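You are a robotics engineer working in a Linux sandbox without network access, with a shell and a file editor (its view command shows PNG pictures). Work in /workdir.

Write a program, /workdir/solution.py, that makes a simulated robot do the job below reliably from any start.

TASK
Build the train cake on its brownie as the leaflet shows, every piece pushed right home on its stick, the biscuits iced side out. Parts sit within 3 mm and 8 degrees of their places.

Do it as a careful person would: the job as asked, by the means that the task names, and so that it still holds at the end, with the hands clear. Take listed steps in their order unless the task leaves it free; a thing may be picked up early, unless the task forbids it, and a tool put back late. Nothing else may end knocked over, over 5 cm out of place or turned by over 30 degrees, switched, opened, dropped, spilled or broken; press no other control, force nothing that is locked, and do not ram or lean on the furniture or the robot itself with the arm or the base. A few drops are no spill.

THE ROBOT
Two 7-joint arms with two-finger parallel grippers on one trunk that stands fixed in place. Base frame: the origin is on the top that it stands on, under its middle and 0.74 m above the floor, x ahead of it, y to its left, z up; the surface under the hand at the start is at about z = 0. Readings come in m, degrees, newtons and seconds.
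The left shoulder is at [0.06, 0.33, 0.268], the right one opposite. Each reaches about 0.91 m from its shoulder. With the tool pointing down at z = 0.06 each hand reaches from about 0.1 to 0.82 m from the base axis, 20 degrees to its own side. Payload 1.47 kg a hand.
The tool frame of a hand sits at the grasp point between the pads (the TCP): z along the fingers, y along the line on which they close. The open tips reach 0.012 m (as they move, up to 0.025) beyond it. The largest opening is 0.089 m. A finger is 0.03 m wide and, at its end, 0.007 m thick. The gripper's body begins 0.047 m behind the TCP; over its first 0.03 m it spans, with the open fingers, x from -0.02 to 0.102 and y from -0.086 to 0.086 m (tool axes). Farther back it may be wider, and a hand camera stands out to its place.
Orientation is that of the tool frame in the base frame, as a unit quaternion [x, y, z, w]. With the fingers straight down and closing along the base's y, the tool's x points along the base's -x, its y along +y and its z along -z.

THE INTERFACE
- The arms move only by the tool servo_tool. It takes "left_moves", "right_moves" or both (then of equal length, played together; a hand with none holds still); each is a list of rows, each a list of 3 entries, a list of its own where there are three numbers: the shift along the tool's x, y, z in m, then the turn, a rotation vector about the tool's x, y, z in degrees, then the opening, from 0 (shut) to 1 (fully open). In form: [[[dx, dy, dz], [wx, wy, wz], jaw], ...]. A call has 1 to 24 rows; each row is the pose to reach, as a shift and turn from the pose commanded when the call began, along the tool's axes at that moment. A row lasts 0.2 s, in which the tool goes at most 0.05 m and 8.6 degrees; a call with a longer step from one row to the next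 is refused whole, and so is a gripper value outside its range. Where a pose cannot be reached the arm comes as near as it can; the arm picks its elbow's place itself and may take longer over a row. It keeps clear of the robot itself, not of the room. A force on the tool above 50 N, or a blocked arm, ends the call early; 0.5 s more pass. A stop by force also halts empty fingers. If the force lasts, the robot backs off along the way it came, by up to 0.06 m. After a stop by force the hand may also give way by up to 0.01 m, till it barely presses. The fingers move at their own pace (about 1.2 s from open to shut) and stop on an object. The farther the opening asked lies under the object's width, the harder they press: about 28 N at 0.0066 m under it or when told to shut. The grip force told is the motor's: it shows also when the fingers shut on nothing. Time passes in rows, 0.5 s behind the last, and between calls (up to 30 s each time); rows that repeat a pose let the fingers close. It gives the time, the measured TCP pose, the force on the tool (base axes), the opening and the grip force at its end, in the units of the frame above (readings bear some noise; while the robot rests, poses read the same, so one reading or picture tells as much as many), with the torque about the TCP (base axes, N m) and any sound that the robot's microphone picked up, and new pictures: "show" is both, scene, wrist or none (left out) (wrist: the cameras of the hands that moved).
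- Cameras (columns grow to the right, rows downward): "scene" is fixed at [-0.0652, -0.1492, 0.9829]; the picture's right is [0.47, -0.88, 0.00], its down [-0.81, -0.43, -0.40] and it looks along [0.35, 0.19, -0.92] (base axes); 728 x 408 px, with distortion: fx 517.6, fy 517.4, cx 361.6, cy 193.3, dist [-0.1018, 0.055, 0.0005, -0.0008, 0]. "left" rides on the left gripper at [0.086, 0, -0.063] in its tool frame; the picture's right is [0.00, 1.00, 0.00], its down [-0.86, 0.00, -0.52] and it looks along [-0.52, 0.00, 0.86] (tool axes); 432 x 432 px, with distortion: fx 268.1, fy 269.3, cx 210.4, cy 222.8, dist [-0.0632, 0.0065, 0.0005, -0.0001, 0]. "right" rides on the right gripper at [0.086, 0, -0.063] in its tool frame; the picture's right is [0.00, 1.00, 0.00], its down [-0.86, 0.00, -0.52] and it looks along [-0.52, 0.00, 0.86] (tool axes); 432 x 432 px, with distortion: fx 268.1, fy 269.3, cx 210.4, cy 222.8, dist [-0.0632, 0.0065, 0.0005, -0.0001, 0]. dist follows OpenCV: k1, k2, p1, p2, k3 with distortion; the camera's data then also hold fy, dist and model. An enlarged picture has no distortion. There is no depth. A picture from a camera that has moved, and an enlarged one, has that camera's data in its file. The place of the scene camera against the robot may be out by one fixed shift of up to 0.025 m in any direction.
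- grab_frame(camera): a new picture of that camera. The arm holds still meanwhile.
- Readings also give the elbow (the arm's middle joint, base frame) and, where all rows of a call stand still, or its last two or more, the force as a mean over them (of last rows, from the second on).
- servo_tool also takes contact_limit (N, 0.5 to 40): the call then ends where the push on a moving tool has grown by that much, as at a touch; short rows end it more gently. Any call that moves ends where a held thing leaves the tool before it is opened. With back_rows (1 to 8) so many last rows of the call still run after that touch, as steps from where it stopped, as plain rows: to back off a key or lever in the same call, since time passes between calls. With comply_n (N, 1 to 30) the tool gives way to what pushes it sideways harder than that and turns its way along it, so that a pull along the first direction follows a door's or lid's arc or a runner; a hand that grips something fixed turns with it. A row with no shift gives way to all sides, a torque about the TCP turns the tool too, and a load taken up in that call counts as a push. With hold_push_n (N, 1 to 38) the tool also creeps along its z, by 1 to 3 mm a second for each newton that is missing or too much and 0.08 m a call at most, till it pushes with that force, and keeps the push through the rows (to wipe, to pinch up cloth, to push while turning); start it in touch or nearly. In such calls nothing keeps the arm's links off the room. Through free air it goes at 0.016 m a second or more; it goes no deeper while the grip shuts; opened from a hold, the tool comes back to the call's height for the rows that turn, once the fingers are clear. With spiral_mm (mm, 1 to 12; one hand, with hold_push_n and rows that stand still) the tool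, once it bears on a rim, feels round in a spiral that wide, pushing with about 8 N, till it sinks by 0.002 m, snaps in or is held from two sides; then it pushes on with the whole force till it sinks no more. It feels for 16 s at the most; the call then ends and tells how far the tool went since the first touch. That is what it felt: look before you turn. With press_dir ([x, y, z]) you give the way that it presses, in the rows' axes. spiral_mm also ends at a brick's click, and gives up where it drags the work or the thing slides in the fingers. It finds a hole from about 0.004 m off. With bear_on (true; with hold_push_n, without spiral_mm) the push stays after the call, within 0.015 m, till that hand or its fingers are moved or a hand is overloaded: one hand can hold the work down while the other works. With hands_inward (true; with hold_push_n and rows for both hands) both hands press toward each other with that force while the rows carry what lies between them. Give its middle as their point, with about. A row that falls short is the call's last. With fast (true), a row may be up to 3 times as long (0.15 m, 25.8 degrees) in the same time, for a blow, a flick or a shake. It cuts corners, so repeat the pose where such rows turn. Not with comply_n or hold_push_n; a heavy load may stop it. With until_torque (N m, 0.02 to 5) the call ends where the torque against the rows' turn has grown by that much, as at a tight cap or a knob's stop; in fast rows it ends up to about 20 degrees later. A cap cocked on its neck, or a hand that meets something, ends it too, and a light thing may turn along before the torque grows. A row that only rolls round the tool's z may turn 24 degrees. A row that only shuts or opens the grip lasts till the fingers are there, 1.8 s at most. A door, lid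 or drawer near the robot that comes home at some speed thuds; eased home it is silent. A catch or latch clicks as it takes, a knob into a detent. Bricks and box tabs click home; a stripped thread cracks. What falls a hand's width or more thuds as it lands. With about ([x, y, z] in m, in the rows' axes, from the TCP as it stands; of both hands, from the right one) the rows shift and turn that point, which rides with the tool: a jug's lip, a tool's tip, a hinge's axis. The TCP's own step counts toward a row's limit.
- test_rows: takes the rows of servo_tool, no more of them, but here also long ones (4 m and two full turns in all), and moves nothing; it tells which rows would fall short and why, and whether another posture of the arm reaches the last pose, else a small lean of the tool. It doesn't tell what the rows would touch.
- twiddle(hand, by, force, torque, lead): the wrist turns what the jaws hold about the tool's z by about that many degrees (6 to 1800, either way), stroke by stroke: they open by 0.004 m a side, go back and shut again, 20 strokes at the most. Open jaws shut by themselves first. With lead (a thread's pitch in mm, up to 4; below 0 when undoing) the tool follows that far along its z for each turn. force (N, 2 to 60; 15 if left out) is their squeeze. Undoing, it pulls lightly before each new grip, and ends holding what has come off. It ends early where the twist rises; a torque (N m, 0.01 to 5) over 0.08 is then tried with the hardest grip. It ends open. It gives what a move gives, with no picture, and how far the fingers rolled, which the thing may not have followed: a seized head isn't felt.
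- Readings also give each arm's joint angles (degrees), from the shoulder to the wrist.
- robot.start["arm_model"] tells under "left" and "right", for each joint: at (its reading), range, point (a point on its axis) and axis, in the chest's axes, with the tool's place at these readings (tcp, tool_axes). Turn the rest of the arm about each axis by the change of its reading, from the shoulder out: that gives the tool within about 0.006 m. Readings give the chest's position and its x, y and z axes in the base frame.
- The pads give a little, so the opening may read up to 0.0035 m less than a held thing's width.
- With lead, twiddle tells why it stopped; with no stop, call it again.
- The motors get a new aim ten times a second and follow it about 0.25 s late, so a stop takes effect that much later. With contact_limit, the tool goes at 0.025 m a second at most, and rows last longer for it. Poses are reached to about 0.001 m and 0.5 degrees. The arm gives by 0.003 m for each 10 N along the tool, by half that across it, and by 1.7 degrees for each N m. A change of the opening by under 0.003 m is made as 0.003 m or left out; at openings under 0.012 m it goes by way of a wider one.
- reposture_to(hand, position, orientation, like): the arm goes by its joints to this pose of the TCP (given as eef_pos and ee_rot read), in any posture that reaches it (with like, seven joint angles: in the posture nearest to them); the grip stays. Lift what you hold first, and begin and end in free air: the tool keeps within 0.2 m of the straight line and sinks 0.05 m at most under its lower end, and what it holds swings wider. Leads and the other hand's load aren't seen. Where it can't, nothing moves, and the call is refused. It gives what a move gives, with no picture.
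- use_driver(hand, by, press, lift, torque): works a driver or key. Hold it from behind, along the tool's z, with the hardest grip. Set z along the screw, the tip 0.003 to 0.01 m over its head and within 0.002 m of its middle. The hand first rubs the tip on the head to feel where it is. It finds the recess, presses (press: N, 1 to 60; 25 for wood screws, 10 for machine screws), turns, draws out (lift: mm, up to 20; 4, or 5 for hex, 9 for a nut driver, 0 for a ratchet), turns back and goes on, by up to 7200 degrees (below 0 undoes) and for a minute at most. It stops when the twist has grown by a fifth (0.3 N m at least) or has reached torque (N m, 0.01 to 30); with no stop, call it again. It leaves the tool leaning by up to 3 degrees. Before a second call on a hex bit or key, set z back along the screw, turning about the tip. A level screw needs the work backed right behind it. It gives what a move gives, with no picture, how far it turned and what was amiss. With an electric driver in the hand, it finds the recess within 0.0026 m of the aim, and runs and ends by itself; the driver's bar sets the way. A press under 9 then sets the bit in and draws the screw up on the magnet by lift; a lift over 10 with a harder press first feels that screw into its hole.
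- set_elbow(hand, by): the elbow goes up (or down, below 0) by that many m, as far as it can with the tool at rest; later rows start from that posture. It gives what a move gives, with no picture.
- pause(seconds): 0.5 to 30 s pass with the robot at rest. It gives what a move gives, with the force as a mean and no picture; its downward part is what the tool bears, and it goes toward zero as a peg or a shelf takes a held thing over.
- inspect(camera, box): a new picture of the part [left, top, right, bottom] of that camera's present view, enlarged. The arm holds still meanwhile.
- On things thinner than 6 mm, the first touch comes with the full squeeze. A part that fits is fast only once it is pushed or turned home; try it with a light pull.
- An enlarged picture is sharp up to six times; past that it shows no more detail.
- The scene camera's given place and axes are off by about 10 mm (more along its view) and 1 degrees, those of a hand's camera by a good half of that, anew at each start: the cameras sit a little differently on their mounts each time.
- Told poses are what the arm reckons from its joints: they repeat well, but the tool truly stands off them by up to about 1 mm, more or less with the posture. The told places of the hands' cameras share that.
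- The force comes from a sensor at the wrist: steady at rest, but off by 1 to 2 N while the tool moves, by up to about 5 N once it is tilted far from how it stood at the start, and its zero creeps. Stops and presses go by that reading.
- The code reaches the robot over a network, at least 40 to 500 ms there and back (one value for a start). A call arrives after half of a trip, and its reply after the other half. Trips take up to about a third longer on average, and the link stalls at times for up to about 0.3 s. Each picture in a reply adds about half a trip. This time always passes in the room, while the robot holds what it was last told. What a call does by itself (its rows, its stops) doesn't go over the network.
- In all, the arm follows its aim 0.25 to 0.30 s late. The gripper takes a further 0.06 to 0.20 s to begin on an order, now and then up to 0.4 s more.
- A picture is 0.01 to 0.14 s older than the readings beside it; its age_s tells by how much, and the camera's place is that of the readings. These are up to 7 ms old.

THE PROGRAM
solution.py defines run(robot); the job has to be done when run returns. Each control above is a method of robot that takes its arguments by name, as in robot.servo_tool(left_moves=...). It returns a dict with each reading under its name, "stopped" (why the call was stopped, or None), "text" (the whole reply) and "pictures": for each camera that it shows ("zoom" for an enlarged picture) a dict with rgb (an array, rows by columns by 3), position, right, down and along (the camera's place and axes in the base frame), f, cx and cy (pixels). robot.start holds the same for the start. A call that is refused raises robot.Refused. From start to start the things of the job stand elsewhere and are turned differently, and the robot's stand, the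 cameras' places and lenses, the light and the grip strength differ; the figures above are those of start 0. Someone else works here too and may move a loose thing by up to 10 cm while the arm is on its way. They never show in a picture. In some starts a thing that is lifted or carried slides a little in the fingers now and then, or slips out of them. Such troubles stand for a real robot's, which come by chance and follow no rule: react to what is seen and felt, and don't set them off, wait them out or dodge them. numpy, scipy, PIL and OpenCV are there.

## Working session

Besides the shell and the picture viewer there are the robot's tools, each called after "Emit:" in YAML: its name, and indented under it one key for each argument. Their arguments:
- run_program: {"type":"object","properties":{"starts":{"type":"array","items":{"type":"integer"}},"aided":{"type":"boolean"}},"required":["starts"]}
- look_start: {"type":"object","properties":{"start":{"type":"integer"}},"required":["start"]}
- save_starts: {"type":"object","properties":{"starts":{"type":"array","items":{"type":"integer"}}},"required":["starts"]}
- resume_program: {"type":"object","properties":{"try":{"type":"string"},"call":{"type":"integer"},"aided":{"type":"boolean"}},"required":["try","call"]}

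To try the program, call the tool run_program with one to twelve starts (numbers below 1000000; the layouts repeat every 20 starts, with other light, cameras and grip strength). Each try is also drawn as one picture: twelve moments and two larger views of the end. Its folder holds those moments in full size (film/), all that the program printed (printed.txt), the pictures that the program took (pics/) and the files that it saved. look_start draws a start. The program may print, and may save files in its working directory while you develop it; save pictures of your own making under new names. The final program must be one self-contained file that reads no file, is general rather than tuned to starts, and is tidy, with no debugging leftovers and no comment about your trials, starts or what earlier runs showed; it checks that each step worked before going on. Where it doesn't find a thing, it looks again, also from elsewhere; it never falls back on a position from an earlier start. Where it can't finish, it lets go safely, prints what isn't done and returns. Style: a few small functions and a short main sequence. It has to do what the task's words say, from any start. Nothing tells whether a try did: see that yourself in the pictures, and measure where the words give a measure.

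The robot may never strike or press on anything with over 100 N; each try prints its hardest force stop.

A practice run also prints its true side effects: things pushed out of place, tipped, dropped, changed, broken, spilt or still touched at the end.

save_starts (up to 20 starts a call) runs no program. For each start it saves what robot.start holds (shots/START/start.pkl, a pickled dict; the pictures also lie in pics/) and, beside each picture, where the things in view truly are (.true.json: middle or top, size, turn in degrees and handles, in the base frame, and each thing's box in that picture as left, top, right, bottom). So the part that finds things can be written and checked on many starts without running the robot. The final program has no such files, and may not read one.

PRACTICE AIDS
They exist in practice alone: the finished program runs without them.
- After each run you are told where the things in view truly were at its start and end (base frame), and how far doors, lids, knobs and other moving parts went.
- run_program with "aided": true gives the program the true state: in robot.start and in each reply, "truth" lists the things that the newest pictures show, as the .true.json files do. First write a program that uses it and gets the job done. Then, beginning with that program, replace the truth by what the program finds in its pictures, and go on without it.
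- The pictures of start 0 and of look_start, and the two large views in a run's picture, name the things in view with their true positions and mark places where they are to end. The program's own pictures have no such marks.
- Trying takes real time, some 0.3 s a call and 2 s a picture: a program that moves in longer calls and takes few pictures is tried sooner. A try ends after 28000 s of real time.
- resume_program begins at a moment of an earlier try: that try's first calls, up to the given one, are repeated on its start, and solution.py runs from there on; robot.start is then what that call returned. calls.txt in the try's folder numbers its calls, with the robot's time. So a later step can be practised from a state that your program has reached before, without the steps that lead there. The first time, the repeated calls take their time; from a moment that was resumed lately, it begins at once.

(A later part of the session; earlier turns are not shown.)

```bash
cd /workdir && cat src/a_geometry.py src/b_things.py
```

```text
"""Builds the train cake: finds each piece with the hand cameras, pushes it home on its stick and checks it."""
import collections
import contextlib
import functools
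import itertools

import cv2
import numpy as np
from scipy.spatial.transform import Rotation

MM = 0.001
FULL_OPENING = 0.0888
CAMERA = np.array([0.086, 0, -0.063])  # in the tool's frame
EX, EY, EZ = np.eye(3)


# ---------------------------------------------------------------- poses and solids

def unit(v):
    return v / np.maximum(np.linalg.norm(v, axis=-1, keepdims=True), 1e-12)


def across(axis):
    """Two unit vectors square to an axis and to each other."""
    u = unit(np.cross(axis, EZ if abs(axis[2]) < 0.9 else EX))
    return u, np.cross(axis, u)


def pose(position, axes=np.eye(3)):
    T = np.eye(4)
    T[:3, :3], T[:3, 3] = axes, position
    return T


def shift(*mm):
    return pose(np.ravel(mm) * MM)


def turn(axis, degrees):
    return pose(0, Rotation.from_rotvec(axis * np.radians(degrees)).as_matrix())


def lifted(T, height):
    return pose(EZ * height) @ T


def upright(T):
    """The pose set flat on the table."""
    return pose(T[:3, 3] * [1, 1, 0]) @ turn(EZ, np.degrees(np.arctan2(T[1, 0], T[0, 0])))


def apply(T, points):
    return points @ T[:3, :3].T + T[:3, 3]


def rotvec(axes):
    return Rotation.from_matrix(axes).as_rotvec()


def apart(A, B):
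    """How far two poses lie apart, in m and degrees."""
    cosine = (np.trace(A[:3, :3].T @ B[:3, :3]) - 1) / 2
    return np.linalg.norm(A[:3, 3] - B[:3, 3]), np.degrees(np.arccos(np.clip(cosine, -1, 1)))


def within(A, B, mm, degrees):
    return all(np.less(apart(A, B), (mm * MM, degrees)))


def spaced(length, step):
    """Fractions that spread points evenly along a length."""
    n = max(2, round(length / step))
    return (np.arange(n)[:, None] + 0.5) / n


inv = np.linalg.inv


class Shape:
    """Painted boxes and cones, given in mm, with points along their edges. A smooth shape shows its outline only."""

    def __init__(self, step, smooth=False):
        self.step, self.smooth, self.boxes, self.cones, self.edges = step * MM, smooth, [], [], []
        self.low, self.high = np.full(3, np.inf), np.full(3, -np.inf)

    def grow(self, low, high):
        self.low, self.high = np.minimum(self.low, low), np.maximum(self.high, high)
        self.centre, self.radius = (self.low + self.high) / 2, np.linalg.norm(self.high - self.low) / 2

    def box(self, a, b, paint):
        low, high = np.minimum(a, b) * MM, np.maximum(a, b) * MM
        self.boxes.append((low, high, paint))
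        self.grow(low, high)
        size = high - low
        for axis in np.flatnonzero(size > 2.1 * MM):
            ends = [{0} if i == axis else {0, 1} if size[i] > 1.2 * MM else {0.5} for i in range(3)]
            t = spaced(size[axis], self.step)
            for corner in itertools.product(*ends):
                self.edges.append((low + (corner + t * np.eye(3)[axis]) * size, np.eye(3)[axis] + 0 * t))

    def lathe(self, origin, axis, profile, paint, rims=()):
        """A body of revolution from (height, radius) pairs; rims are the pairs that show as an edge."""
        origin, profile = np.array(origin) * MM, np.array(profile) * MM
        for (h0, r0), (h1, r1) in zip(profile, profile[1:]):
            self.cones.append((origin + h0 * axis, axis, h1 - h0, r0, r1, paint))
        for h, r in profile:
            self.grow(origin + h * axis - r * (1 - abs(axis)), origin + h * axis + r * (1 - abs(axis)))
        u, v = across(axis)
        for h, r in profile[list(rims)]:
            t = 2 * np.pi * spaced(max(2 * np.pi * r, 10 * self.step), self.step)
            self.edges.append((origin + h * axis + r * (np.cos(t) * u + np.sin(t) * v), np.cos(t) * v - np.sin(t) * u))

    def outline(self, eye):
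        """Points and directions of all edges and of the cones' silhouettes, as seen from eye."""
        edges = list(self.edges)
        for origin, axis, length, r0, r1, _ in self.cones:
            height = (eye - origin) @ axis
            out = eye - origin - height * axis
            c = (r0 + (r1 - r0) * height / length) / max(np.linalg.norm(out), 1e-9)
            if length > 1.4 * MM and abs(c) < 0.98:
                t = spaced(length, self.step)
                for sign in (1, -1):
                    side = c * unit(out) + sign * np.sqrt(1 - c * c) * np.cross(axis, unit(out))
                    run = length * axis + (r1 - r0) * side
                    edges.append((origin + r0 * side + t * run, unit(run) + 0 * t))
        return [np.concatenate(part) for part in zip(*edges)]

    def cast(self, eye, rays):
        """For each ray from eye: how many of its lengths away it first meets the shape, and the paint there."""
        depth, paints = np.full(len(rays), np.inf), np.full(len(rays), '', 'U8')

        def meet(t, hit, paint):
            hit = hit & (t > 0) & (t < depth)
            depth[hit], paints[hit] = t[hit], paint

        with np.errstate(all='ignore'):
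            for low, high, paint in self.boxes:
                a, b = (low - eye)[:, None] / rays.T, (high - eye)[:, None] / rays.T
                near, far = np.minimum(a, b), np.maximum(a, b)
                near = np.maximum(np.maximum(near[0], near[1]), near[2])
                meet(near, (near < far[0]) & (near < far[1]) & (near < far[2]), paint)
            squared = (rays * rays).sum(1)
            for origin, axis, length, r0, r1, paint in self.cones:
                eye_h, ray_h, slope = (eye - origin) @ axis, rays @ axis, (r1 - r0) / length
                out, eye_r = eye - origin - eye_h * axis, r0 + slope * eye_h
                a, b, c = squared - ray_h ** 2, rays @ out, out @ out
                A, B = a - (slope * ray_h) ** 2, b - eye_r * slope * ray_h
                t = (-B - np.sqrt(B * B - A * (c - eye_r ** 2))) / A
                meet(t, abs(eye_h + t * ray_h - length / 2) <= length / 2, paint)
                for h, r in ((0, r0), (length, r1)):
                    t = (h - eye_h) / ray_h
                    meet(t, (a * t + 2 * b) * t + c <= r * r, paint)
        return depth, paints

    def distance(self, points):
        """How far points lie outside the shape (below 0: inside). Mere markings are left out."""
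        def outside(*beyond):
            return np.sqrt(sum(np.maximum(b, 0) ** 2 for b in beyond)) + np.minimum(np.maximum.reduce(beyond), 0)

        found = [outside(*(abs(points - (low + high) / 2) - (high - low) / 2).T)
                 for low, high, _ in self.boxes if min(high - low) > 1.1 * MM]
        for origin, axis, length, r0, r1, _ in self.cones:
            if length > 1.1 * MM:
                h = (points - origin) @ axis
                r = np.sqrt(np.maximum(((points - origin) ** 2).sum(1) - h * h, 0))
                found.append(outside(abs(h - length / 2) - length / 2, r - np.interp(h, (0, length), (r0, r1))))
        return np.minimum.reduce(found)


# ---------------------------------------------------------------- what the things look like

def add_stick(shape, foot, axis, length, paint='white'):
    shape.lathe(foot, axis, [(0, 3), (length - 4.2, 3), (length, 1.2)], paint, [2])


def add_spot(shape, middle, axis, radius, paint='dark', height=0.05):
    shape.lathe(middle, axis, [(0, radius), (height, radius)], paint, [1])


def chassis_shape():
    """The brownie on its blue track; x points to the train's front, the origin lies on the table."""
    s = Shape(3)
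    s.box([-119.2, -74.5, 0], [119.2, 74.5, 12], 'blue')
    for x in range(-105, 106, 30):
        s.box([x - 5, -66, 11.8], [x + 5, 66, 12.4], 'tan')
    s.box([-92.7, -32.9, 25], [84.6, 32.9, 55.6], 'brown')
    for side in (1, -1):
        for x, z in ((47, 36.4), (-57, 42.4)):
            s.lathe([x, side * 32.9, z], side * EY, [(0, 6.8), (4.8, 6.8)], 'white', [0, 1])
            add_stick(s, [x, side * 37.7, z], side * EY, 16.3)
        add_stick(s, [84.6, side * 21, 38.1], EX, 19.4)
        add_stick(s, [-60, side * 16, 55.6], EZ, 81.4)
        add_stick(s, [25 + side * 27, 0, 55.6], EZ, 22.4)
    return s


def disc_shape(radius, half, paint, icing=None):
    """A biscuit or ring sweet; z points out of the iced side."""
    s = Shape(2)
    profile = [(-half, radius - 1.2), (1.2 - half, radius), (half - 1.2, radius), (half, radius - 1.2)]
    s.lathe([0, 0, 0], EZ, profile, paint, range(4))
    add_spot(s, [0, 0, -half], -EZ, 4.2, 'hole')
    if icing:
        add_spot(s, [0, 0, half], EZ, radius - (3.5 if icing == 'red' else 3), icing, 0.7)
        add_spot(s, [0, 0, half + 0.7], EZ, 4.55, 'hole')
    else:
        add_spot(s, [0, 0, half], EZ, 4.2, 'hole')
    return s


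def boiler_shape():
    s = Shape(2.5)
    s.lathe([0, 0, 0], EX, [(-52, 27), (52, 27)], 'green', [0, 1])
    for x in (-46, 0, 46):
        s.lathe([x, 0, 0], EX, [(-2.1, 27.6), (2.1, 27.6)], 'yellow', [0, 1])
    for end in (1, -1):
        add_spot(s, [end * 52, 0, 0], end * EX, 22.4, 'tan', 0.3)
        add_spot(s, [end * 27, 0, 26.7], EZ, 3.35, height=0.35)
    add_stick(s, [52, 0, 2], EX, 16)
    return s


def cab_shape():
    s = Shape(2.5)
    s.box([-25.55, -27.75, 0], [25.55, 27.75, 67.6], 'red')
    for side in (1, -1):
        add_spot(s, [0, side * 16, 67.6], EZ, 3.7)
        for inset, proud, paint in ((0, 1, 'yellow'), (1.9, 1.05, 'glass')):
            s.box([side * 25.55, inset - 18.8, 39.5 + inset], [side * (25.55 + proud), 18.8 - inset, 62.6 - inset], paint)
            s.box([inset - 16.9, side * 27.75, 36 + inset], [16.9 - inset, side * (27.75 + proud), 59 - inset], paint)
    return s


def roof_shape():
    s = Shape(2)
    s.box([-27.6, -34.7, 0], [27.6, 34.7, 9.2], 'brown')
    s.lathe([0, 0, 9.2], EZ, [(0, 6.4), (10.8, 6.4), (12.8, 4.9)], 'yellow', [0, 2])
    for side in (1, -1):
        add_spot(s, [0, side * 16, 9.2], EZ, 4)
        s.box([side * 21 - 1, -31, 9.2], [side * 21 + 1, 31, 10.2], 'white')
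    return s


def gumdrop_shape():
    s = Shape(1.2, smooth=True)
    s.lathe([0, 0, 0], EZ, [(0, 11.5), (11, 11.5), (18, 8), (20.2, 1.4)], 'orange', range(4))
    add_stick(s, [0, 0, 0], -EZ, 20, 'pale')
    return s


def funnel_shape():
    s = Shape(1.5)
    s.lathe([0, 0, 0], EZ, [(0, 9), (18, 9), (34, 16)], 'wafer', [0])
    s.lathe([0, 0, 0], EZ, [(34, 16.1), (40.2, 16.1)], 'brown', [0, 1])
    s.cones.append((EZ * 40.2 * MM, EZ, 7 * MM, 12 * MM, 10 * MM, 'white'))
    add_stick(s, [0, 0, 0], -EZ, 20, 'pale')
    return s


def board_shape(side):
    """A cake board with its holders and its block; x points away from the robot."""
    s = Shape(4)
    s.box([-115, -125, 0], [115, 125, 8], 'white')
    for x, y in [(-80, -85 * side), (-80, 0)] + [(-5, -80)] * (side < 0):
        s.box([x - 11, y - 22, 8], [x + 11, y + 22, 16], 'tan')
        s.box([x - 9, y - 10, 16], [x + 9, y + 10, 25], 'tan')
    s.box([-91, 80 * side - 11, 8], [-69, 80 * side + 11, 25], 'tan')
    s.box([59, 85 * side - 16, 8], [91, 85 * side + 16, 32], 'tan')
    add_spot(s, [75, 85 * side, 32], EZ, 3.4)
    return s


def plan_view_shape():
    """The leaflet's picture of the cake from above; x runs up the page from the middle of its foot."""
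    s = Shape(3)
    s.box([14, -180, 0], [83, -70, 0.2], 'blue')
    s.box([35, -138, 0], [62, -88, 0.4], 'green')
    s.box([33, -166, 0], [64, -141, 0.4], 'brown')
    return s


def leaflet_shape():
    s = plan_view_shape()
    s.box([0, -210, -3], [305, 210, 0], 'white')
    return s


def stand_shape():
    """The robot's columns and its camera pole, with the room that it keeps round them."""
    s = Shape(50)
    s.box([-25, -31, 0], [78, 31, 108], 'dark')
    for x, y, radius, height in ((60, 330, 65, 300), (60, -330, 65, 300), (-25, 0, 35, 900)):
        s.lathe([x, y, 0], EZ, [(0, radius), (height, radius)], 'dark')
    return s


def finger_reach(opening):
    """How far (mm) the fingertips stand beyond the TCP; they swing on a parallelogram."""
    return np.sqrt(58 ** 2 - (opening / 2 - 7) ** 2) - 33


def hand_boxes(opening):
    """The gripper in the tool frame (mm): two corners and the spacing of test points for each box."""
    half, tip = opening / 2, finger_reach(opening)
    finger = [([-15, half, tip - 9], [15, half + 7, tip], 3.5), ([-15, half, tip - 43], [15, half + 14, tip - 9], 5),
              ([-11, half, tip - 56], [11, half + 28, tip - 43], 8), ([-11, 0, -85], [11, min(half + 50, 87), tip - 56], 10)]
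    mirrored = [(np.multiply(a, [1, -1, 1]), np.multiply(b, [1, -1, 1]), step) for a, b, step in finger]
    return finger + mirrored + [([-24, -52, -70], [32, 52, -45], 10), ([-45, -52, -150], [37, 52, -70], 18),
                                ([-57, -25, -120], [-30, 25, -80], 14), ([32, -18, -110], [112, 18, -46], 10),
                                ([-40, -40, -270], [40, 40, -150], 30), ([-60, -60, -320], [60, 60, -270], 40)]


def hand_shape(opening):
    s = Shape(50)
    for a, b, _ in hand_boxes(opening / MM)[:9]:
        s.box(a, b, 'dark')
    return s


@functools.lru_cache
def hand_points(opening):
    """Points all over the hand, and how far each must keep from a thing to stand for its patch."""
    points, margins = [], []
    for a, b, step in hand_boxes(opening / MM):
        grid = np.stack(np.meshgrid(*[np.linspace(p, q, int(abs(p - q) / step) + 2) for p, q in zip(a, b)]), -1)
        skin = np.ones(grid.shape[:3], bool)
        skin[1:-1, 1:-1, 1:-1] = False
        points.append(grid[skin] * MM)
        margins.append(np.full(skin.sum(), 0.3 * step * MM))
    return np.concatenate(points), np.concatenate(margins)


class Thing:
    """A shape at a place. Its evidence tells how clearly it has been seen which way round it is."""

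    def __init__(self, shape, T, kind=None):
        self.shape, self.T, self.kind, self.evidence = shape, T, kind, 0

    def at(self, T):
        return Thing(self.shape, T, self.kind)

    @property
    def centre(self):
        return apply(self.T, self.shape.centre)

    @property
    def heart(self):
        return apply(self.T, self.kind.heart)

    @property
    def points(self):
        return apply(self.T, self.shape.outline(EZ + EX)[0])

    def overlaps(self, others):
        return any(other.distance(self.heart[None])[0] < 3 * MM for other in others)

    def cast(self, eye, rays):
        back = inv(self.T)
        return self.shape.cast(apply(back, eye), rays @ back[:3, :3].T)

    def distance(self, points):
        return self.shape.distance(apply(inv(self.T), points))


def grasps(middle, closing, approach, width, leans, offsets, depths, cost=0):
    """Ways to hold a thing at a point (mm): the tool's pose on it, its width there, and how awkward that is.

    The hand leans about the closing line; the point lies an offset beside the pads' middle, a depth from their tips.
    """
    axes = pose(np.array(middle) * MM, np.array([np.cross(closing, approach), closing, approach]).T)
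    return [Grasp(axes @ turn(EY, lean) @ turn(EZ, side) @ shift(offset, 0, depth - finger_reach(width)), width * MM,
                  cost + (offset / 10) ** 4 + 0.7 * depths.index(depth))
            for lean, side, offset, depth in itertools.product(leans, (0, 180), offsets, depths)]


def steepness(T):
    """How much from above (up to 1) the hand's camera sees a piece, given the tool's pose on that."""
    return unit(apply(T, CAMERA))[2]


def showing_stick(holds):
    """Those grasps in which the hand's camera sees a piece's stick; the more from the side, the better."""
    slopes = [steepness(grasp.T) for grasp in holds]
    return [grasp._replace(cost=grasp.cost + 20 * max(0, slope - 0.45)) for grasp, slope in zip(holds, slopes) if slope < 0.8]


def sparing(point, holds):
    """Those grasps in which the pads keep off a point (mm) of the thing."""
    places = [apply(inv(grasp.T), np.array(point) * MM) / MM for grasp in holds]
    return [grasp for grasp, (x, _, z) in zip(holds, places) if abs(x) > 15 or z > finger_reach(grasp.width / MM)]


Grasp = collections.namedtuple('Grasp', 'T width cost')


class Kind:
    """A sort of thing: its shape and telling paint, the ways it may rest, as (turn, height in mm), and be held.

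    flip turns it into a pose that looks much the same; twin, into one that is just as good. A thing with a front
    differs from its flip on that face alone. A soft thing is squeezed by few mm, and by more only if the grip
    stays under the least force (N) that carries it.
    """

    def __init__(self, name, shape, paint, rests, holds=(), flip=None, twin=None, front=None, squeeze=None, least=0):
        self.name, self.shape, self.paint, self.grasps, self.front = name, shape, paint, holds, front
        self.squeeze, self.soft, self.least = squeeze or 4.5, squeeze is not None, least
        self.rests = [shift(0, 0, height) @ T for T, height in rests]
        self.flips, self.twins = [[LEVEL] + [T] * (T is not None) for T in (flip, twin)]
        self.round = not shape.boxes and all(axis[2] for _, axis, *_ in shape.cones)
        self.pegged = self.round and self.soft
        self.heart = shape.centre + self.pegged * 10 * MM * EZ

    def alike(self, T, step=15):
        """All poses that are as good as T; round things are spun from where their y lies level."""
        level = np.degrees(np.arctan2(T[2, 1], T[2, 0]))
        spins = [turn(EZ, level + spin) for spin in range(0, 360, step)] if self.round else [LEVEL]
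        return [T @ spin @ twin for spin in spins for twin in self.twins]


LEVEL, UPENDED, REVERSED, CROSSWISE = np.eye(4), turn(EX, 180), turn(EZ, 180), turn(EZ, 90)
OFFSETS = (0, 5, -5, 9, -9)


def disc_kind(name, radius, half, paint, icing, holder):
    rests = [(turn(EY, 90), holder), (LEVEL, half + 4), (UPENDED, half + 4), (turn(EY, 90), radius + 4)]
    holds = grasps([0, 0, 0], EY, EX, 2 * radius - 1.4, range(-75, 76, 15), (0, 7, -7, 9.5, -9.5, 12, -12), (11, 7, 4))
    holds += grasps([0, 0, 0], EY, EX, 2 * radius - 1.4, (30, 45, -30, -45), (12.8, -12.8), [2.2], 2)
    sides = dict(flip=UPENDED, front=EZ) if icing else dict(twin=UPENDED)
    return Kind(name, disc_shape(radius, half, paint, icing), paint, rests, holds, **sides)


CHASSIS = Kind('brownie', chassis_shape(), 'blue', [(LEVEL, 0)], flip=REVERSED)
LEAFLET = Kind('leaflet', plan_view_shape(), 'blue', [(turn(EY, -60), 0)])
LARGE = disc_kind('large wheel', 27.9, 5, 'tan', 'red', 43)
SMALL = disc_kind('small wheel', 21.9, 5, 'tan', 'red', 37)
RING = disc_kind('ring sweet', 11, 6.5, 'pink', None, 35)
BISCUIT = disc_kind('chocolate biscuit', 24.85, 4.5, 'brown', 'yellow', 40)
BOILER = Kind('boiler', boiler_shape(), 'green', [(LEVEL, 30)], flip=REVERSED, front=EX, squeeze=5.8, least=1.6, holds=[
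    grasp for x in (0, 12, -12, 24, -24) for roll in (0, 15, -15, 30, -30) for lean in range(-30, 31, 15)
    for grasp in grasps([x, 0, 0], turn(EX, roll)[:3, 1], -turn(EX, roll)[:3, 2], 54, [lean], [0], (15, 11, 8),
                        (x / 7) ** 2 + abs(lean) / 2 + abs(roll) / 8)])
CAB = Kind('cab', cab_shape(), 'red', [(LEVEL, 6)], flip=CROSSWISE, twin=REVERSED, squeeze=5.3, least=1.1,
           holds=grasps([0, 0, 67.6], EX, -EZ, 52, (0, 15, -15, 30, -30), (0, 8, -8), (13.5, 11)))
ROOF = Kind('roof', roof_shape(), 'brown', [(LEVEL, 6)], flip=CROSSWISE, twin=REVERSED, holds=[
    grasp for closing, width in ((EY, 69.2), (EX, 55))
    for grasp in grasps([0, 0, 9.2], closing, -EZ, width, (0, 10, -10), (0, 9, -9), (6.5, 4.5))])
GUMDROP = Kind('gumdrop', gumdrop_shape(), 'orange', [(turn(EY, 93), 15), (LEVEL, 28), (UPENDED, 23)],
               showing_stick(grasps([0, 0, 7], EY, -EZ, 23, (0, 22, 34, *range(45, 151, 15)), OFFSETS, (8, 5, 3, 1.5))),
               flip=shift(0, 0, 18) @ UPENDED, squeeze=4)
FUNNEL = Kind('funnel', funnel_shape(), 'wafer', [(turn(EY, 78), 13), (turn(EY, 105), 28), (UPENDED, 44), (LEVEL, 32)],
              showing_stick(grasps([0, 0, 37], EY, -EZ, 31.5, range(0, 121, 15), OFFSETS, (10, 6))
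                            + sparing([0, 0, 17], grasps([0, 0, 6], EY, -EZ, 18, range(60, 151, 15), OFFSETS, (7, 4), 3))),
              squeeze=2.5)
PLAINEST_FIRST = [BOILER, CAB, LARGE, ROOF, FUNNEL, BISCUIT, SMALL, GUMDROP, RING]
```

```bash
cd /workdir && cat src/c_vision.py
```

```text
# ---------------------------------------------------------------- seeing

# Hue, its half width, and the ranges of saturation and value.
PAINTS = {'white': (0, 190, -1, 0.1, 0.28, 9), 'dark': (0, 190, -1, 9, -1, 0.33), 'hole': (0, 190, -1, 9, -1, 0.33),
          'brown': (355, 33, 0.045, 9, -1, 0.68), 'blue': (215, 14, 0.14, 9, 0.1, 9), 'tan': (33, 7.5, 0.11, 9, 0.07, 9),
          'green': (128, 28, 0.14, 9, 0.08, 9), 'yellow': (54, 16, 0.12, 9, 0.2, 9), 'red': (0, 11, 0.17, 9, 0.15, 9),
          'pink': (338, 22, 0.06, 0.38, 0.42, 9), 'orange': (23.5, 6.5, 0.16, 9, 0.35, 9),
          'wafer': (34, 6, 0.2, 9, 0.07, 9), 'glass': (205, 25, 0.04, 0.45, 0.25, 9), 'pale': (0, 190, -1, 0.4, -1, 9)}


def hues(tones):
    return cv2.cvtColor(np.maximum((tones / 16) ** 2 - 6, 0.5) / 255, cv2.COLOR_RGB2HSV)


def has_paint(hsv, paint):
    """How well colours agree with a paint, from 0 to 1."""
    hue, width, s0, s1, v0, v1 = PAINTS[paint]
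    h, s, v = np.moveaxis(hsv, -1, 0)
    margins = [(width - abs((h - hue + 180) % 360 - 180)) / (2 + width / 4),
               (s - s0) * 16, (s1 - s) * 12, (v - v0) * 10, (v1 - v) * 10]
    return np.prod([np.clip(margin + 0.5, 0, 1) for margin in margins], axis=0)


def white_balance(picture):
    """Channel gains that make the commonest colour, that of the table and the boards, grey."""
    rgb = cv2.blur(picture['rgb'][:280], (5, 5)).reshape(-1, 3).astype(float) + 1
    shares = (rgb / rgb.mean(1, keepdims=True))[(rgb.mean(1) > 70) & (rgb.max(1) < 245)]
    return 1 / np.median(shares, axis=0)


def camera_pose(picture):
    axes = np.array([picture['right'], picture['down'], picture['along']]).T
    return pose(picture['position'], Rotation.from_matrix(axes).as_matrix())


def sample(image, uv):
    rows = uv.reshape(len(uv), -1, 2).astype(np.float32)
    found = cv2.remap(image, rows, None, cv2.INTER_LINEAR, borderMode=cv2.BORDER_REPLICATE)
    return found.reshape(uv.shape[:-1] + image.shape[2:])


class View:
    """A picture of a hand camera, freed of distortion and colour cast, with the hand that stands in it."""

    def __init__(self, picture, eye, balance, hand):
        rgb, self.f, self.middle = picture['rgb'], picture['f'], np.array([picture['cx'], picture['cy']]) - 0.5
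        if 'dist' in picture:
            K = np.array([[self.f, 0, self.middle[0]], [0, self.f, self.middle[1]], [0, 0, 1]])
            told = K + np.diag([0, picture['fy'] - self.f, 0])
            rgb = cv2.undistort(rgb, told, np.array(picture['dist']), None, K)
        self.tone = cv2.GaussianBlur(np.sqrt(rgb * balance + 6, dtype=np.float32) * 16, (0, 0), 0.7)
        self.told, self.hand, self.masks = camera_pose(picture), hand, {}
        self.T = self.told @ eye

    @property
    def eye(self):
        return self.T[:3, 3]

    def project(self, points):
        seen = apply(inv(self.T), points)
        return self.middle + self.f * seen[..., :2] / np.maximum(seen[..., 2:], MM)

    def painted(self, paint, uv):
        """How well the picture agrees with a paint at these pixels, from 0 to 1."""
        if paint not in self.masks:
            self.masks[paint] = (255 * has_paint(hues(self.tone), paint)).astype(np.uint8)
        return sample(self.masks[paint], uv) / 255

    def frames(self, uv):
        return ((uv > 4) & (uv < np.array(self.tone.shape[1::-1]) - 5)).all(-1)

    def shows(self, points, others):
        """Which points lie in the picture, hidden neither by the hand nor by the other things."""
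        shown = self.frames(self.project(points))
        for thing in [*self.hand, *others]:
            rays, toward = points - self.eye, thing.centre - self.eye
            near = shown & (toward @ toward - (unit(rays) @ toward) ** 2 < thing.shape.radius ** 2)
            if near.any():
                shown[near] = thing.cast(self.eye, rays[near])[0] > 0.995
        return shown


def visible_edges(thing, view, others):
    """The thing's edge points that a view shows, their directions, and the paints on either side."""
    points, tangents = thing.shape.outline(apply(inv(thing.T), view.eye))
    points, tangents = apply(thing.T, points), tangents @ thing.T[:3, :3].T
    sideways = np.cross(unit(points - view.eye), tangents)
    keep = view.shows(points, others) & (np.linalg.norm(sideways, axis=1) > 0.3)
    points, tangents, sideways = points[keep], tangents[keep], unit(sideways[keep]) * 0.4 * MM
    (near, left), (far, right) = [thing.cast(view.eye, unit(points + s - view.eye)) for s in (-sideways, sideways)]
    keep = np.maximum(near, far) > np.linalg.norm(points - view.eye, axis=1) - 1.2 * MM
    keep &= (left != right) | (not thing.shape.smooth)
    return points[keep], tangents[keep], left[keep], right[keep]


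def match_edges(view, points, tangents, left, right, reach):
    """Looks across each edge point for the step between its paints. Gives directions, offsets (px) and weights."""
    uv = view.project(points)
    along = unit(view.project(points + 1e-4 * tangents) - uv)
    normal = along[:, ::-1] * [-1, 1]
    span = max(2, reach * view.f / np.median(np.linalg.norm(points - view.eye, axis=1)))
    steps = np.arange(-int(2 * span) - 6, int(2 * span) + 7) / 2
    lines = uv[:, None] + steps[:, None] * normal[:, None]
    tones = sum(sample(view.tone, lines + k * along[:, None]) for k in (-1.5, 0, 1.5)) / 3
    hsv, agree = hues(tones), np.zeros((len(uv), len(steps) - 8))
    for paint in {*left, *right} - {''}:
        i = (left == paint) | (right == paint)
        mask, on_left, on_right = has_paint(hsv[i], paint), (left[i] == paint)[:, None], (right[i] == paint)[:, None]
        before, after = mask[:, :-8], mask[:, 8:]
        agree[i] += (1 * on_left - on_right) * (before - after) + 0.3 * before * after * (on_left & on_right | (paint == 'pale'))
    agree = np.clip(agree, -0.12, 1) + 0.15
    slope = np.linalg.norm(tones[:, 4:-2] - tones[:, 2:-4], axis=2)
    a, b, c, steps = slope[:, :-2], slope[:, 1:-1], slope[:, 2:], steps[4:-4]
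    merit = np.minimum(b, 25) * agree * ((b >= a) & (b > c)) * np.exp(-0.6 * (steps / span) ** 2)
    best = np.arange(len(uv)), merit.argmax(1)
    offset = steps[best[1]] + 0.25 * (a - c)[best] / np.minimum((a - 2 * b + c)[best], -1e-6)
    weight = np.clip((b[best] - 2) / 8, 0, 1) * (merit[best] > 0) * agree[best]
    return normal, np.where(weight > 0, offset, 0), weight


def edge_misses(thing, view, others, reach):
    """For each edge point: how it moves with the thing and with the camera, its miss (m), weight and agreement."""
    points, *edges = visible_edges(thing, view, others)
    if len(points) < 5:
        return np.zeros((0, 15))
    normal, offset, weight = match_edges(view, points, *edges, reach)
    seen = apply(inv(view.T), points)
    miss = offset * seen[:, 2] / view.f
    push = np.c_[normal, -(normal * seen[:, :2]).sum(1) / seen[:, 2]]
    outward = push @ view.T[:3, :3].T
    agrees = (weight > 0.1) & ((abs(miss) < 0.6 * MM) | (abs(offset) < 0.7))
    return np.c_[outward, np.cross(points - thing.T[:3, 3], outward), -push, -np.cross(seen, push), miss, weight, agrees]


def fit(thing, views, others, doubt, reaches, axes=np.eye(3), calibrate=False):
    """Moves a thing till its edges lie on those in the views. Gives it and the share of edges that agree.

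    doubt holds how far it may be off, in mm along and degrees about the axes; reaches, how far (mm) each round
    looks. With calibrate, the camera's place on its hand is fitted too, and the views are moved with it.
    """
    both, prior, T = np.kron(np.eye(2), axes), np.diag([1e3 if calibrate else 1e16] * 12), thing.T
    prior[:6, :6] = both @ np.diag((doubt * np.repeat([MM, np.pi / 180], 3)) ** -2.0) @ both.T
    for reach in np.array(reaches) * MM:
        table = np.vstack([np.zeros((0, 15))] + [edge_misses(thing.at(T), view, others, reach) for view in views])
        J, (miss, weight, agrees), x = table[:, :12], table[:, 12:].T, np.zeros(12)
        pull = prior @ np.r_[(thing.T - T)[:3, 3], rotvec(thing.T[:3, :3] @ inv(T[:3, :3])), np.zeros(6)]
        for width in np.array([1.5, 0.8, 0.5, 0.4, 0.4]) * reach:
            trust = weight / (1 + ((miss - J @ x) / width) ** 2) ** 2 / max(0.5 * MM, reach / 3) ** 2
            x = np.linalg.solve(prior + J.T @ (J * trust[:, None]), pull + J.T @ (trust * miss))
        T = pose(T[:3, 3] + x[:3], Rotation.from_rotvec(x[3:6]).as_matrix() @ T[:3, :3])
        for view in views * calibrate:
            view.T = view.T @ pose(x[6:9], Rotation.from_rotvec(x[9:]).as_matrix())
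    return thing.at(T), agrees.sum() / max(len(agrees), min(len(thing.points) / 4, 100))


def fan(view, thing, n):
    """A square of n by n rays from the camera that covers a thing."""
    grid, (u, v) = np.linspace(-1.15, 1.15, n) * thing.shape.radius, across(unit(thing.centre - view.eye))
    return (thing.centre - view.eye + grid[:, None, None] * u + grid[:, None] * v).reshape(-1, 3)


def right_way_round(thing, views, others):
    """How much better the colours suit a thing than the same thing flipped, where the two differ; from -1 to 1."""
    rival, votes = thing.at(thing.T @ thing.kind.flips[-1]), [0] * 8
    for view in views:
        rays = fan(view, thing, 120)
        (depth, paints), (_, rivals) = thing.cast(view.eye, rays), rival.cast(view.eye, rays)
        differ = np.flatnonzero((paints != rivals) & (paints != '') & (rivals != ''))
        points = view.eye + rays[differ] * depth[differ, None]
        shown = view.shows(points, others)
        for pair in set(zip(paints[differ][shown], rivals[differ][shown])):
            uv = view.project(points[shown & (paints[differ] == pair[0]) & (rivals[differ] == pair[1])])
            votes.extend(view.painted(pair[0], uv) - view.painted(pair[1], uv))
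    return np.mean(votes)


def roll_by_holes(T, view):
    """The boiler's pose, rolled till its top holes lie on the dark spots in a view, and how dark these are."""
    t = 2 * np.pi * spaced(12, 1)
    rings = MM * np.array([[[x, 0, 25.8] + r * (np.cos(t) * EX + np.sin(t) * EY) for x in (27, -27)] for r in (1.8, 4.8)])
    rolls = np.linspace(-25, 25, 101)
    tones = [sample(view.tone, view.project(apply(T @ turn(EX, roll), rings)))[..., 1] for roll in rolls]
    contrasts = np.array([np.mean(1 - hole.mean(1) / np.median(rim, 1)) for hole, rim in tones])
    roll = np.average(rolls, weights=np.maximum(contrasts - contrasts.max() + 0.2, 0))
    return T @ turn(EX, roll), contrasts.max()


def likeness(thing, views, others, shifts=np.zeros((1, 3))):
    """How well the views' colours agree with the thing, from -1 to 1, for each shift of it."""
    n = 26 if len(shifts) > 1 else 64
    sums = np.zeros((4, len(shifts)))
    for view in views:
        rays = fan(view, thing, n)
        depth, paints = thing.cast(view.eye, rays)
        on = paints != ''
        near = cv2.dilate(on.reshape(n, n).astype(np.uint8), np.ones((n // 7 | 1,) * 2)).ravel() > 0
        points = view.eye + rays * np.where(on, depth, 1)[:, None]
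        shown = near & view.shows(points, others)
        moved = view.project(thing.centre + shifts) - view.project(thing.centre)
        for paint in set(paints[shown]) - {'hole', 'pale'}:
            uv = view.project(points[shown & (paints == paint)]) + moved[:, None]
            weight = view.frames(uv) * (np.mean(paints[on] == paint) ** -0.35 if paint else 1) / n ** 2
            row = 0 if paint else 2
            sums[row] += (weight * view.painted(paint or thing.kind.paint, uv)).sum(1)
            sums[row + 1] += weight.sum(1)
    return sums[0] / (sums[1] + 0.06) - 0.7 * sums[2] / (sums[3] + 0.01)


def refine(guess, views, others):
    """Fits a resting thing from a rough guess, both ways round. Gives the better and its merit, from 0 to 1."""
    reaches = np.clip(0.45 * min(guess.shape.high - guess.shape.low) / MM, 4, 12) * np.array([1, 1, 0.7, 0.5, 0.3])
    reaches = np.r_[reaches, 1.2, 0.7]
    finds = [fit(guess.at(guess.T @ flip), views, others, (8, 8, 3, 4, 4, 15), reaches) for flip in guess.kind.flips]
    finds = [(thing, np.sqrt(quality * max(0, likeness(thing, views, others)[0]))) for thing, quality in finds]
    finds.sort(key=lambda find: -find[1])
    if len(views) < 5 and finds[0][1] > .3: note('      flips', *[f[1] for f in finds], right_way_round(finds[0][0], views, others))
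    close = len(finds) > 1 and finds[1][1] > 0.8 * finds[0][1]
    return finds[1 if close and right_way_round(finds[0][0], views, others) < 0 else 0]


def seeds(kind, rest, views, others, middle, span):
    """The places, within span of the middle, where the views agree best on the kind's paint."""
    centre = apply(rest, kind.heart)
    step = kind.shape.radius / 6
    x, y = np.meshgrid(*[np.arange(m - s, m + s, step) for m, s in zip(middle, span)])
    points = np.c_[x.ravel(), y.ravel(), np.full(x.size, centre[2])]
    painted, seen = np.zeros((2, x.size))
    for view in views:
        uv = view.project(points.reshape(x.shape + (3,)))
        shown = view.shows(points, [])
        painted, seen = painted + shown * view.painted(kind.paint, uv).ravel(), seen + shown
    share = painted / (seen + 0.7)
    for thing in others:
        share[share > 0.1] *= thing.distance(points[share > 0.1]) > 3 * MM
    share = cv2.GaussianBlur(share.reshape(x.shape), (0, 0), 2.2)
    peaks = np.flatnonzero((share == cv2.dilate(share, np.ones((7, 7)))) & (share > 0.08))
    return points[peaks[np.argsort(-share.flat[peaks])[:12]]]


def facing(views, point, count):
    """The views that show a point best."""
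    framing = [view for view in views if view.shows(point[None], [])[0]]
    return sorted(framing, key=lambda view: np.linalg.norm(view.eye - point))[:count]


def likeliest(guess, views, yaws, step):
    """The turn and shift of a guess that suits the views' colours best, and its likeness."""
    shifts, tries = np.array(list(itertools.product(range(-4, 5), range(-4, 5), [0]))) * step, []
    for yaw in yaws:
        turned = guess.at(pose(guess.heart) @ turn(EZ, yaw) @ pose(-guess.heart) @ guess.T)
        likes = likeness(turned, views, [], shifts)
        tries.append((turned.at(pose(shifts[likes.argmax()]) @ turned.T), likes.max()))
    return max(tries, key=lambda guess: guess[1])


def search(kind, views, others, middle=(0.38, 0), span=(0.28, 0.58), enough=0.53):
    """Looks for a kind of thing in its ways of resting, till a find has enough merit. Gives the best and its merit.

    A later, less usual way of resting has to suit the views clearly better than an earlier one.
    """
    best = None, 0
    for rest in kind.rests:
        rival = 1.12 * best[1]
        guesses, yaws = [], range(0, 360, 360 if kind.round and abs(rest[2, 2]) > 0.99 else 20)
        for seed in seeds(kind, rest, views, others, middle, span):
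            guess, near = Thing(kind.shape, pose(seed - apply(rest, kind.heart)) @ rest, kind), facing(views, seed, 5)
            guess, _ = likeliest(guess, near, yaws, kind.shape.radius / 7)
            guesses.append(likeliest(guess, near, (-10, -5, 0, 5, 10), kind.shape.radius / 25))
        guesses = [guess for guess, like in sorted(guesses, key=lambda guess: -guess[1])
                   if like > 0.2 and not guess.overlaps(others)]
        for guess in guesses[:4]:
            thing, merit = refine(guess, facing(views, guess.centre, 8), others)
            merit *= np.interp(abs(thing.heart - guess.heart)[2] / MM, (6, 14), (1, 0.7))
            if merit > max(best[1], rival) and not thing.overlaps(others):
                best = thing, merit
        if best[1] > enough:
            break
    return best


def search_brownie(views, others):
    """Looks for the brownie by the outline of its blue track. Gives the best find and its merit."""
    corner, step, finds = np.array([0.05, -0.5, 0.012]), 2 * MM, [(None, 0)]
    points = corner + step * np.stack(np.meshgrid(range(300), range(500), [0]), -1)[:, :, 0]
    for view in views:
        uv = view.project(points)
        blue = (view.painted('blue', uv) * view.frames(uv) > 0.5).astype(np.uint8)
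        blue = cv2.morphologyEx(blue, cv2.MORPH_CLOSE, np.ones((9, 9)))
        for contour in cv2.findContours(blue, cv2.RETR_EXTERNAL, cv2.CHAIN_APPROX_SIMPLE)[0]:
            middle, sides, angle = cv2.minAreaRect(contour)
            if abs(np.sort(sides) * step - (0.149, 0.238)).max() < 0.03:
                T = pose(np.r_[corner[:2] + np.array(middle) * step, 0]) @ turn(EZ, angle + 90 * np.argmax(sides))
                finds.append(refine(Thing(CHASSIS.shape, T, CHASSIS), views, others))
    return max(finds, key=lambda find: find[1])


def find_board(wheel, views, others):
    """The board in whose holder a large wheel stands."""
    x, y, _ = -wheel.T[:3, 2]
    T = pose(wheel.T[:3, 3] * [1, 1, 0]) @ turn(EZ, np.degrees(np.arctan2(y, x))) @ shift(80, 0, 0)
    views = facing(views, T[:3, 3], 8)
    finds = [fit(Thing(board_shape(side), T), views, others, (5, 5, 1, 0.3, 0.3, 4), (8, 6, 4, 3, 2, 1)) for side in (1, -1)]
    board, quality = max(finds, key=lambda find: find[1])
    return board.at(upright(board.T)), quality
```

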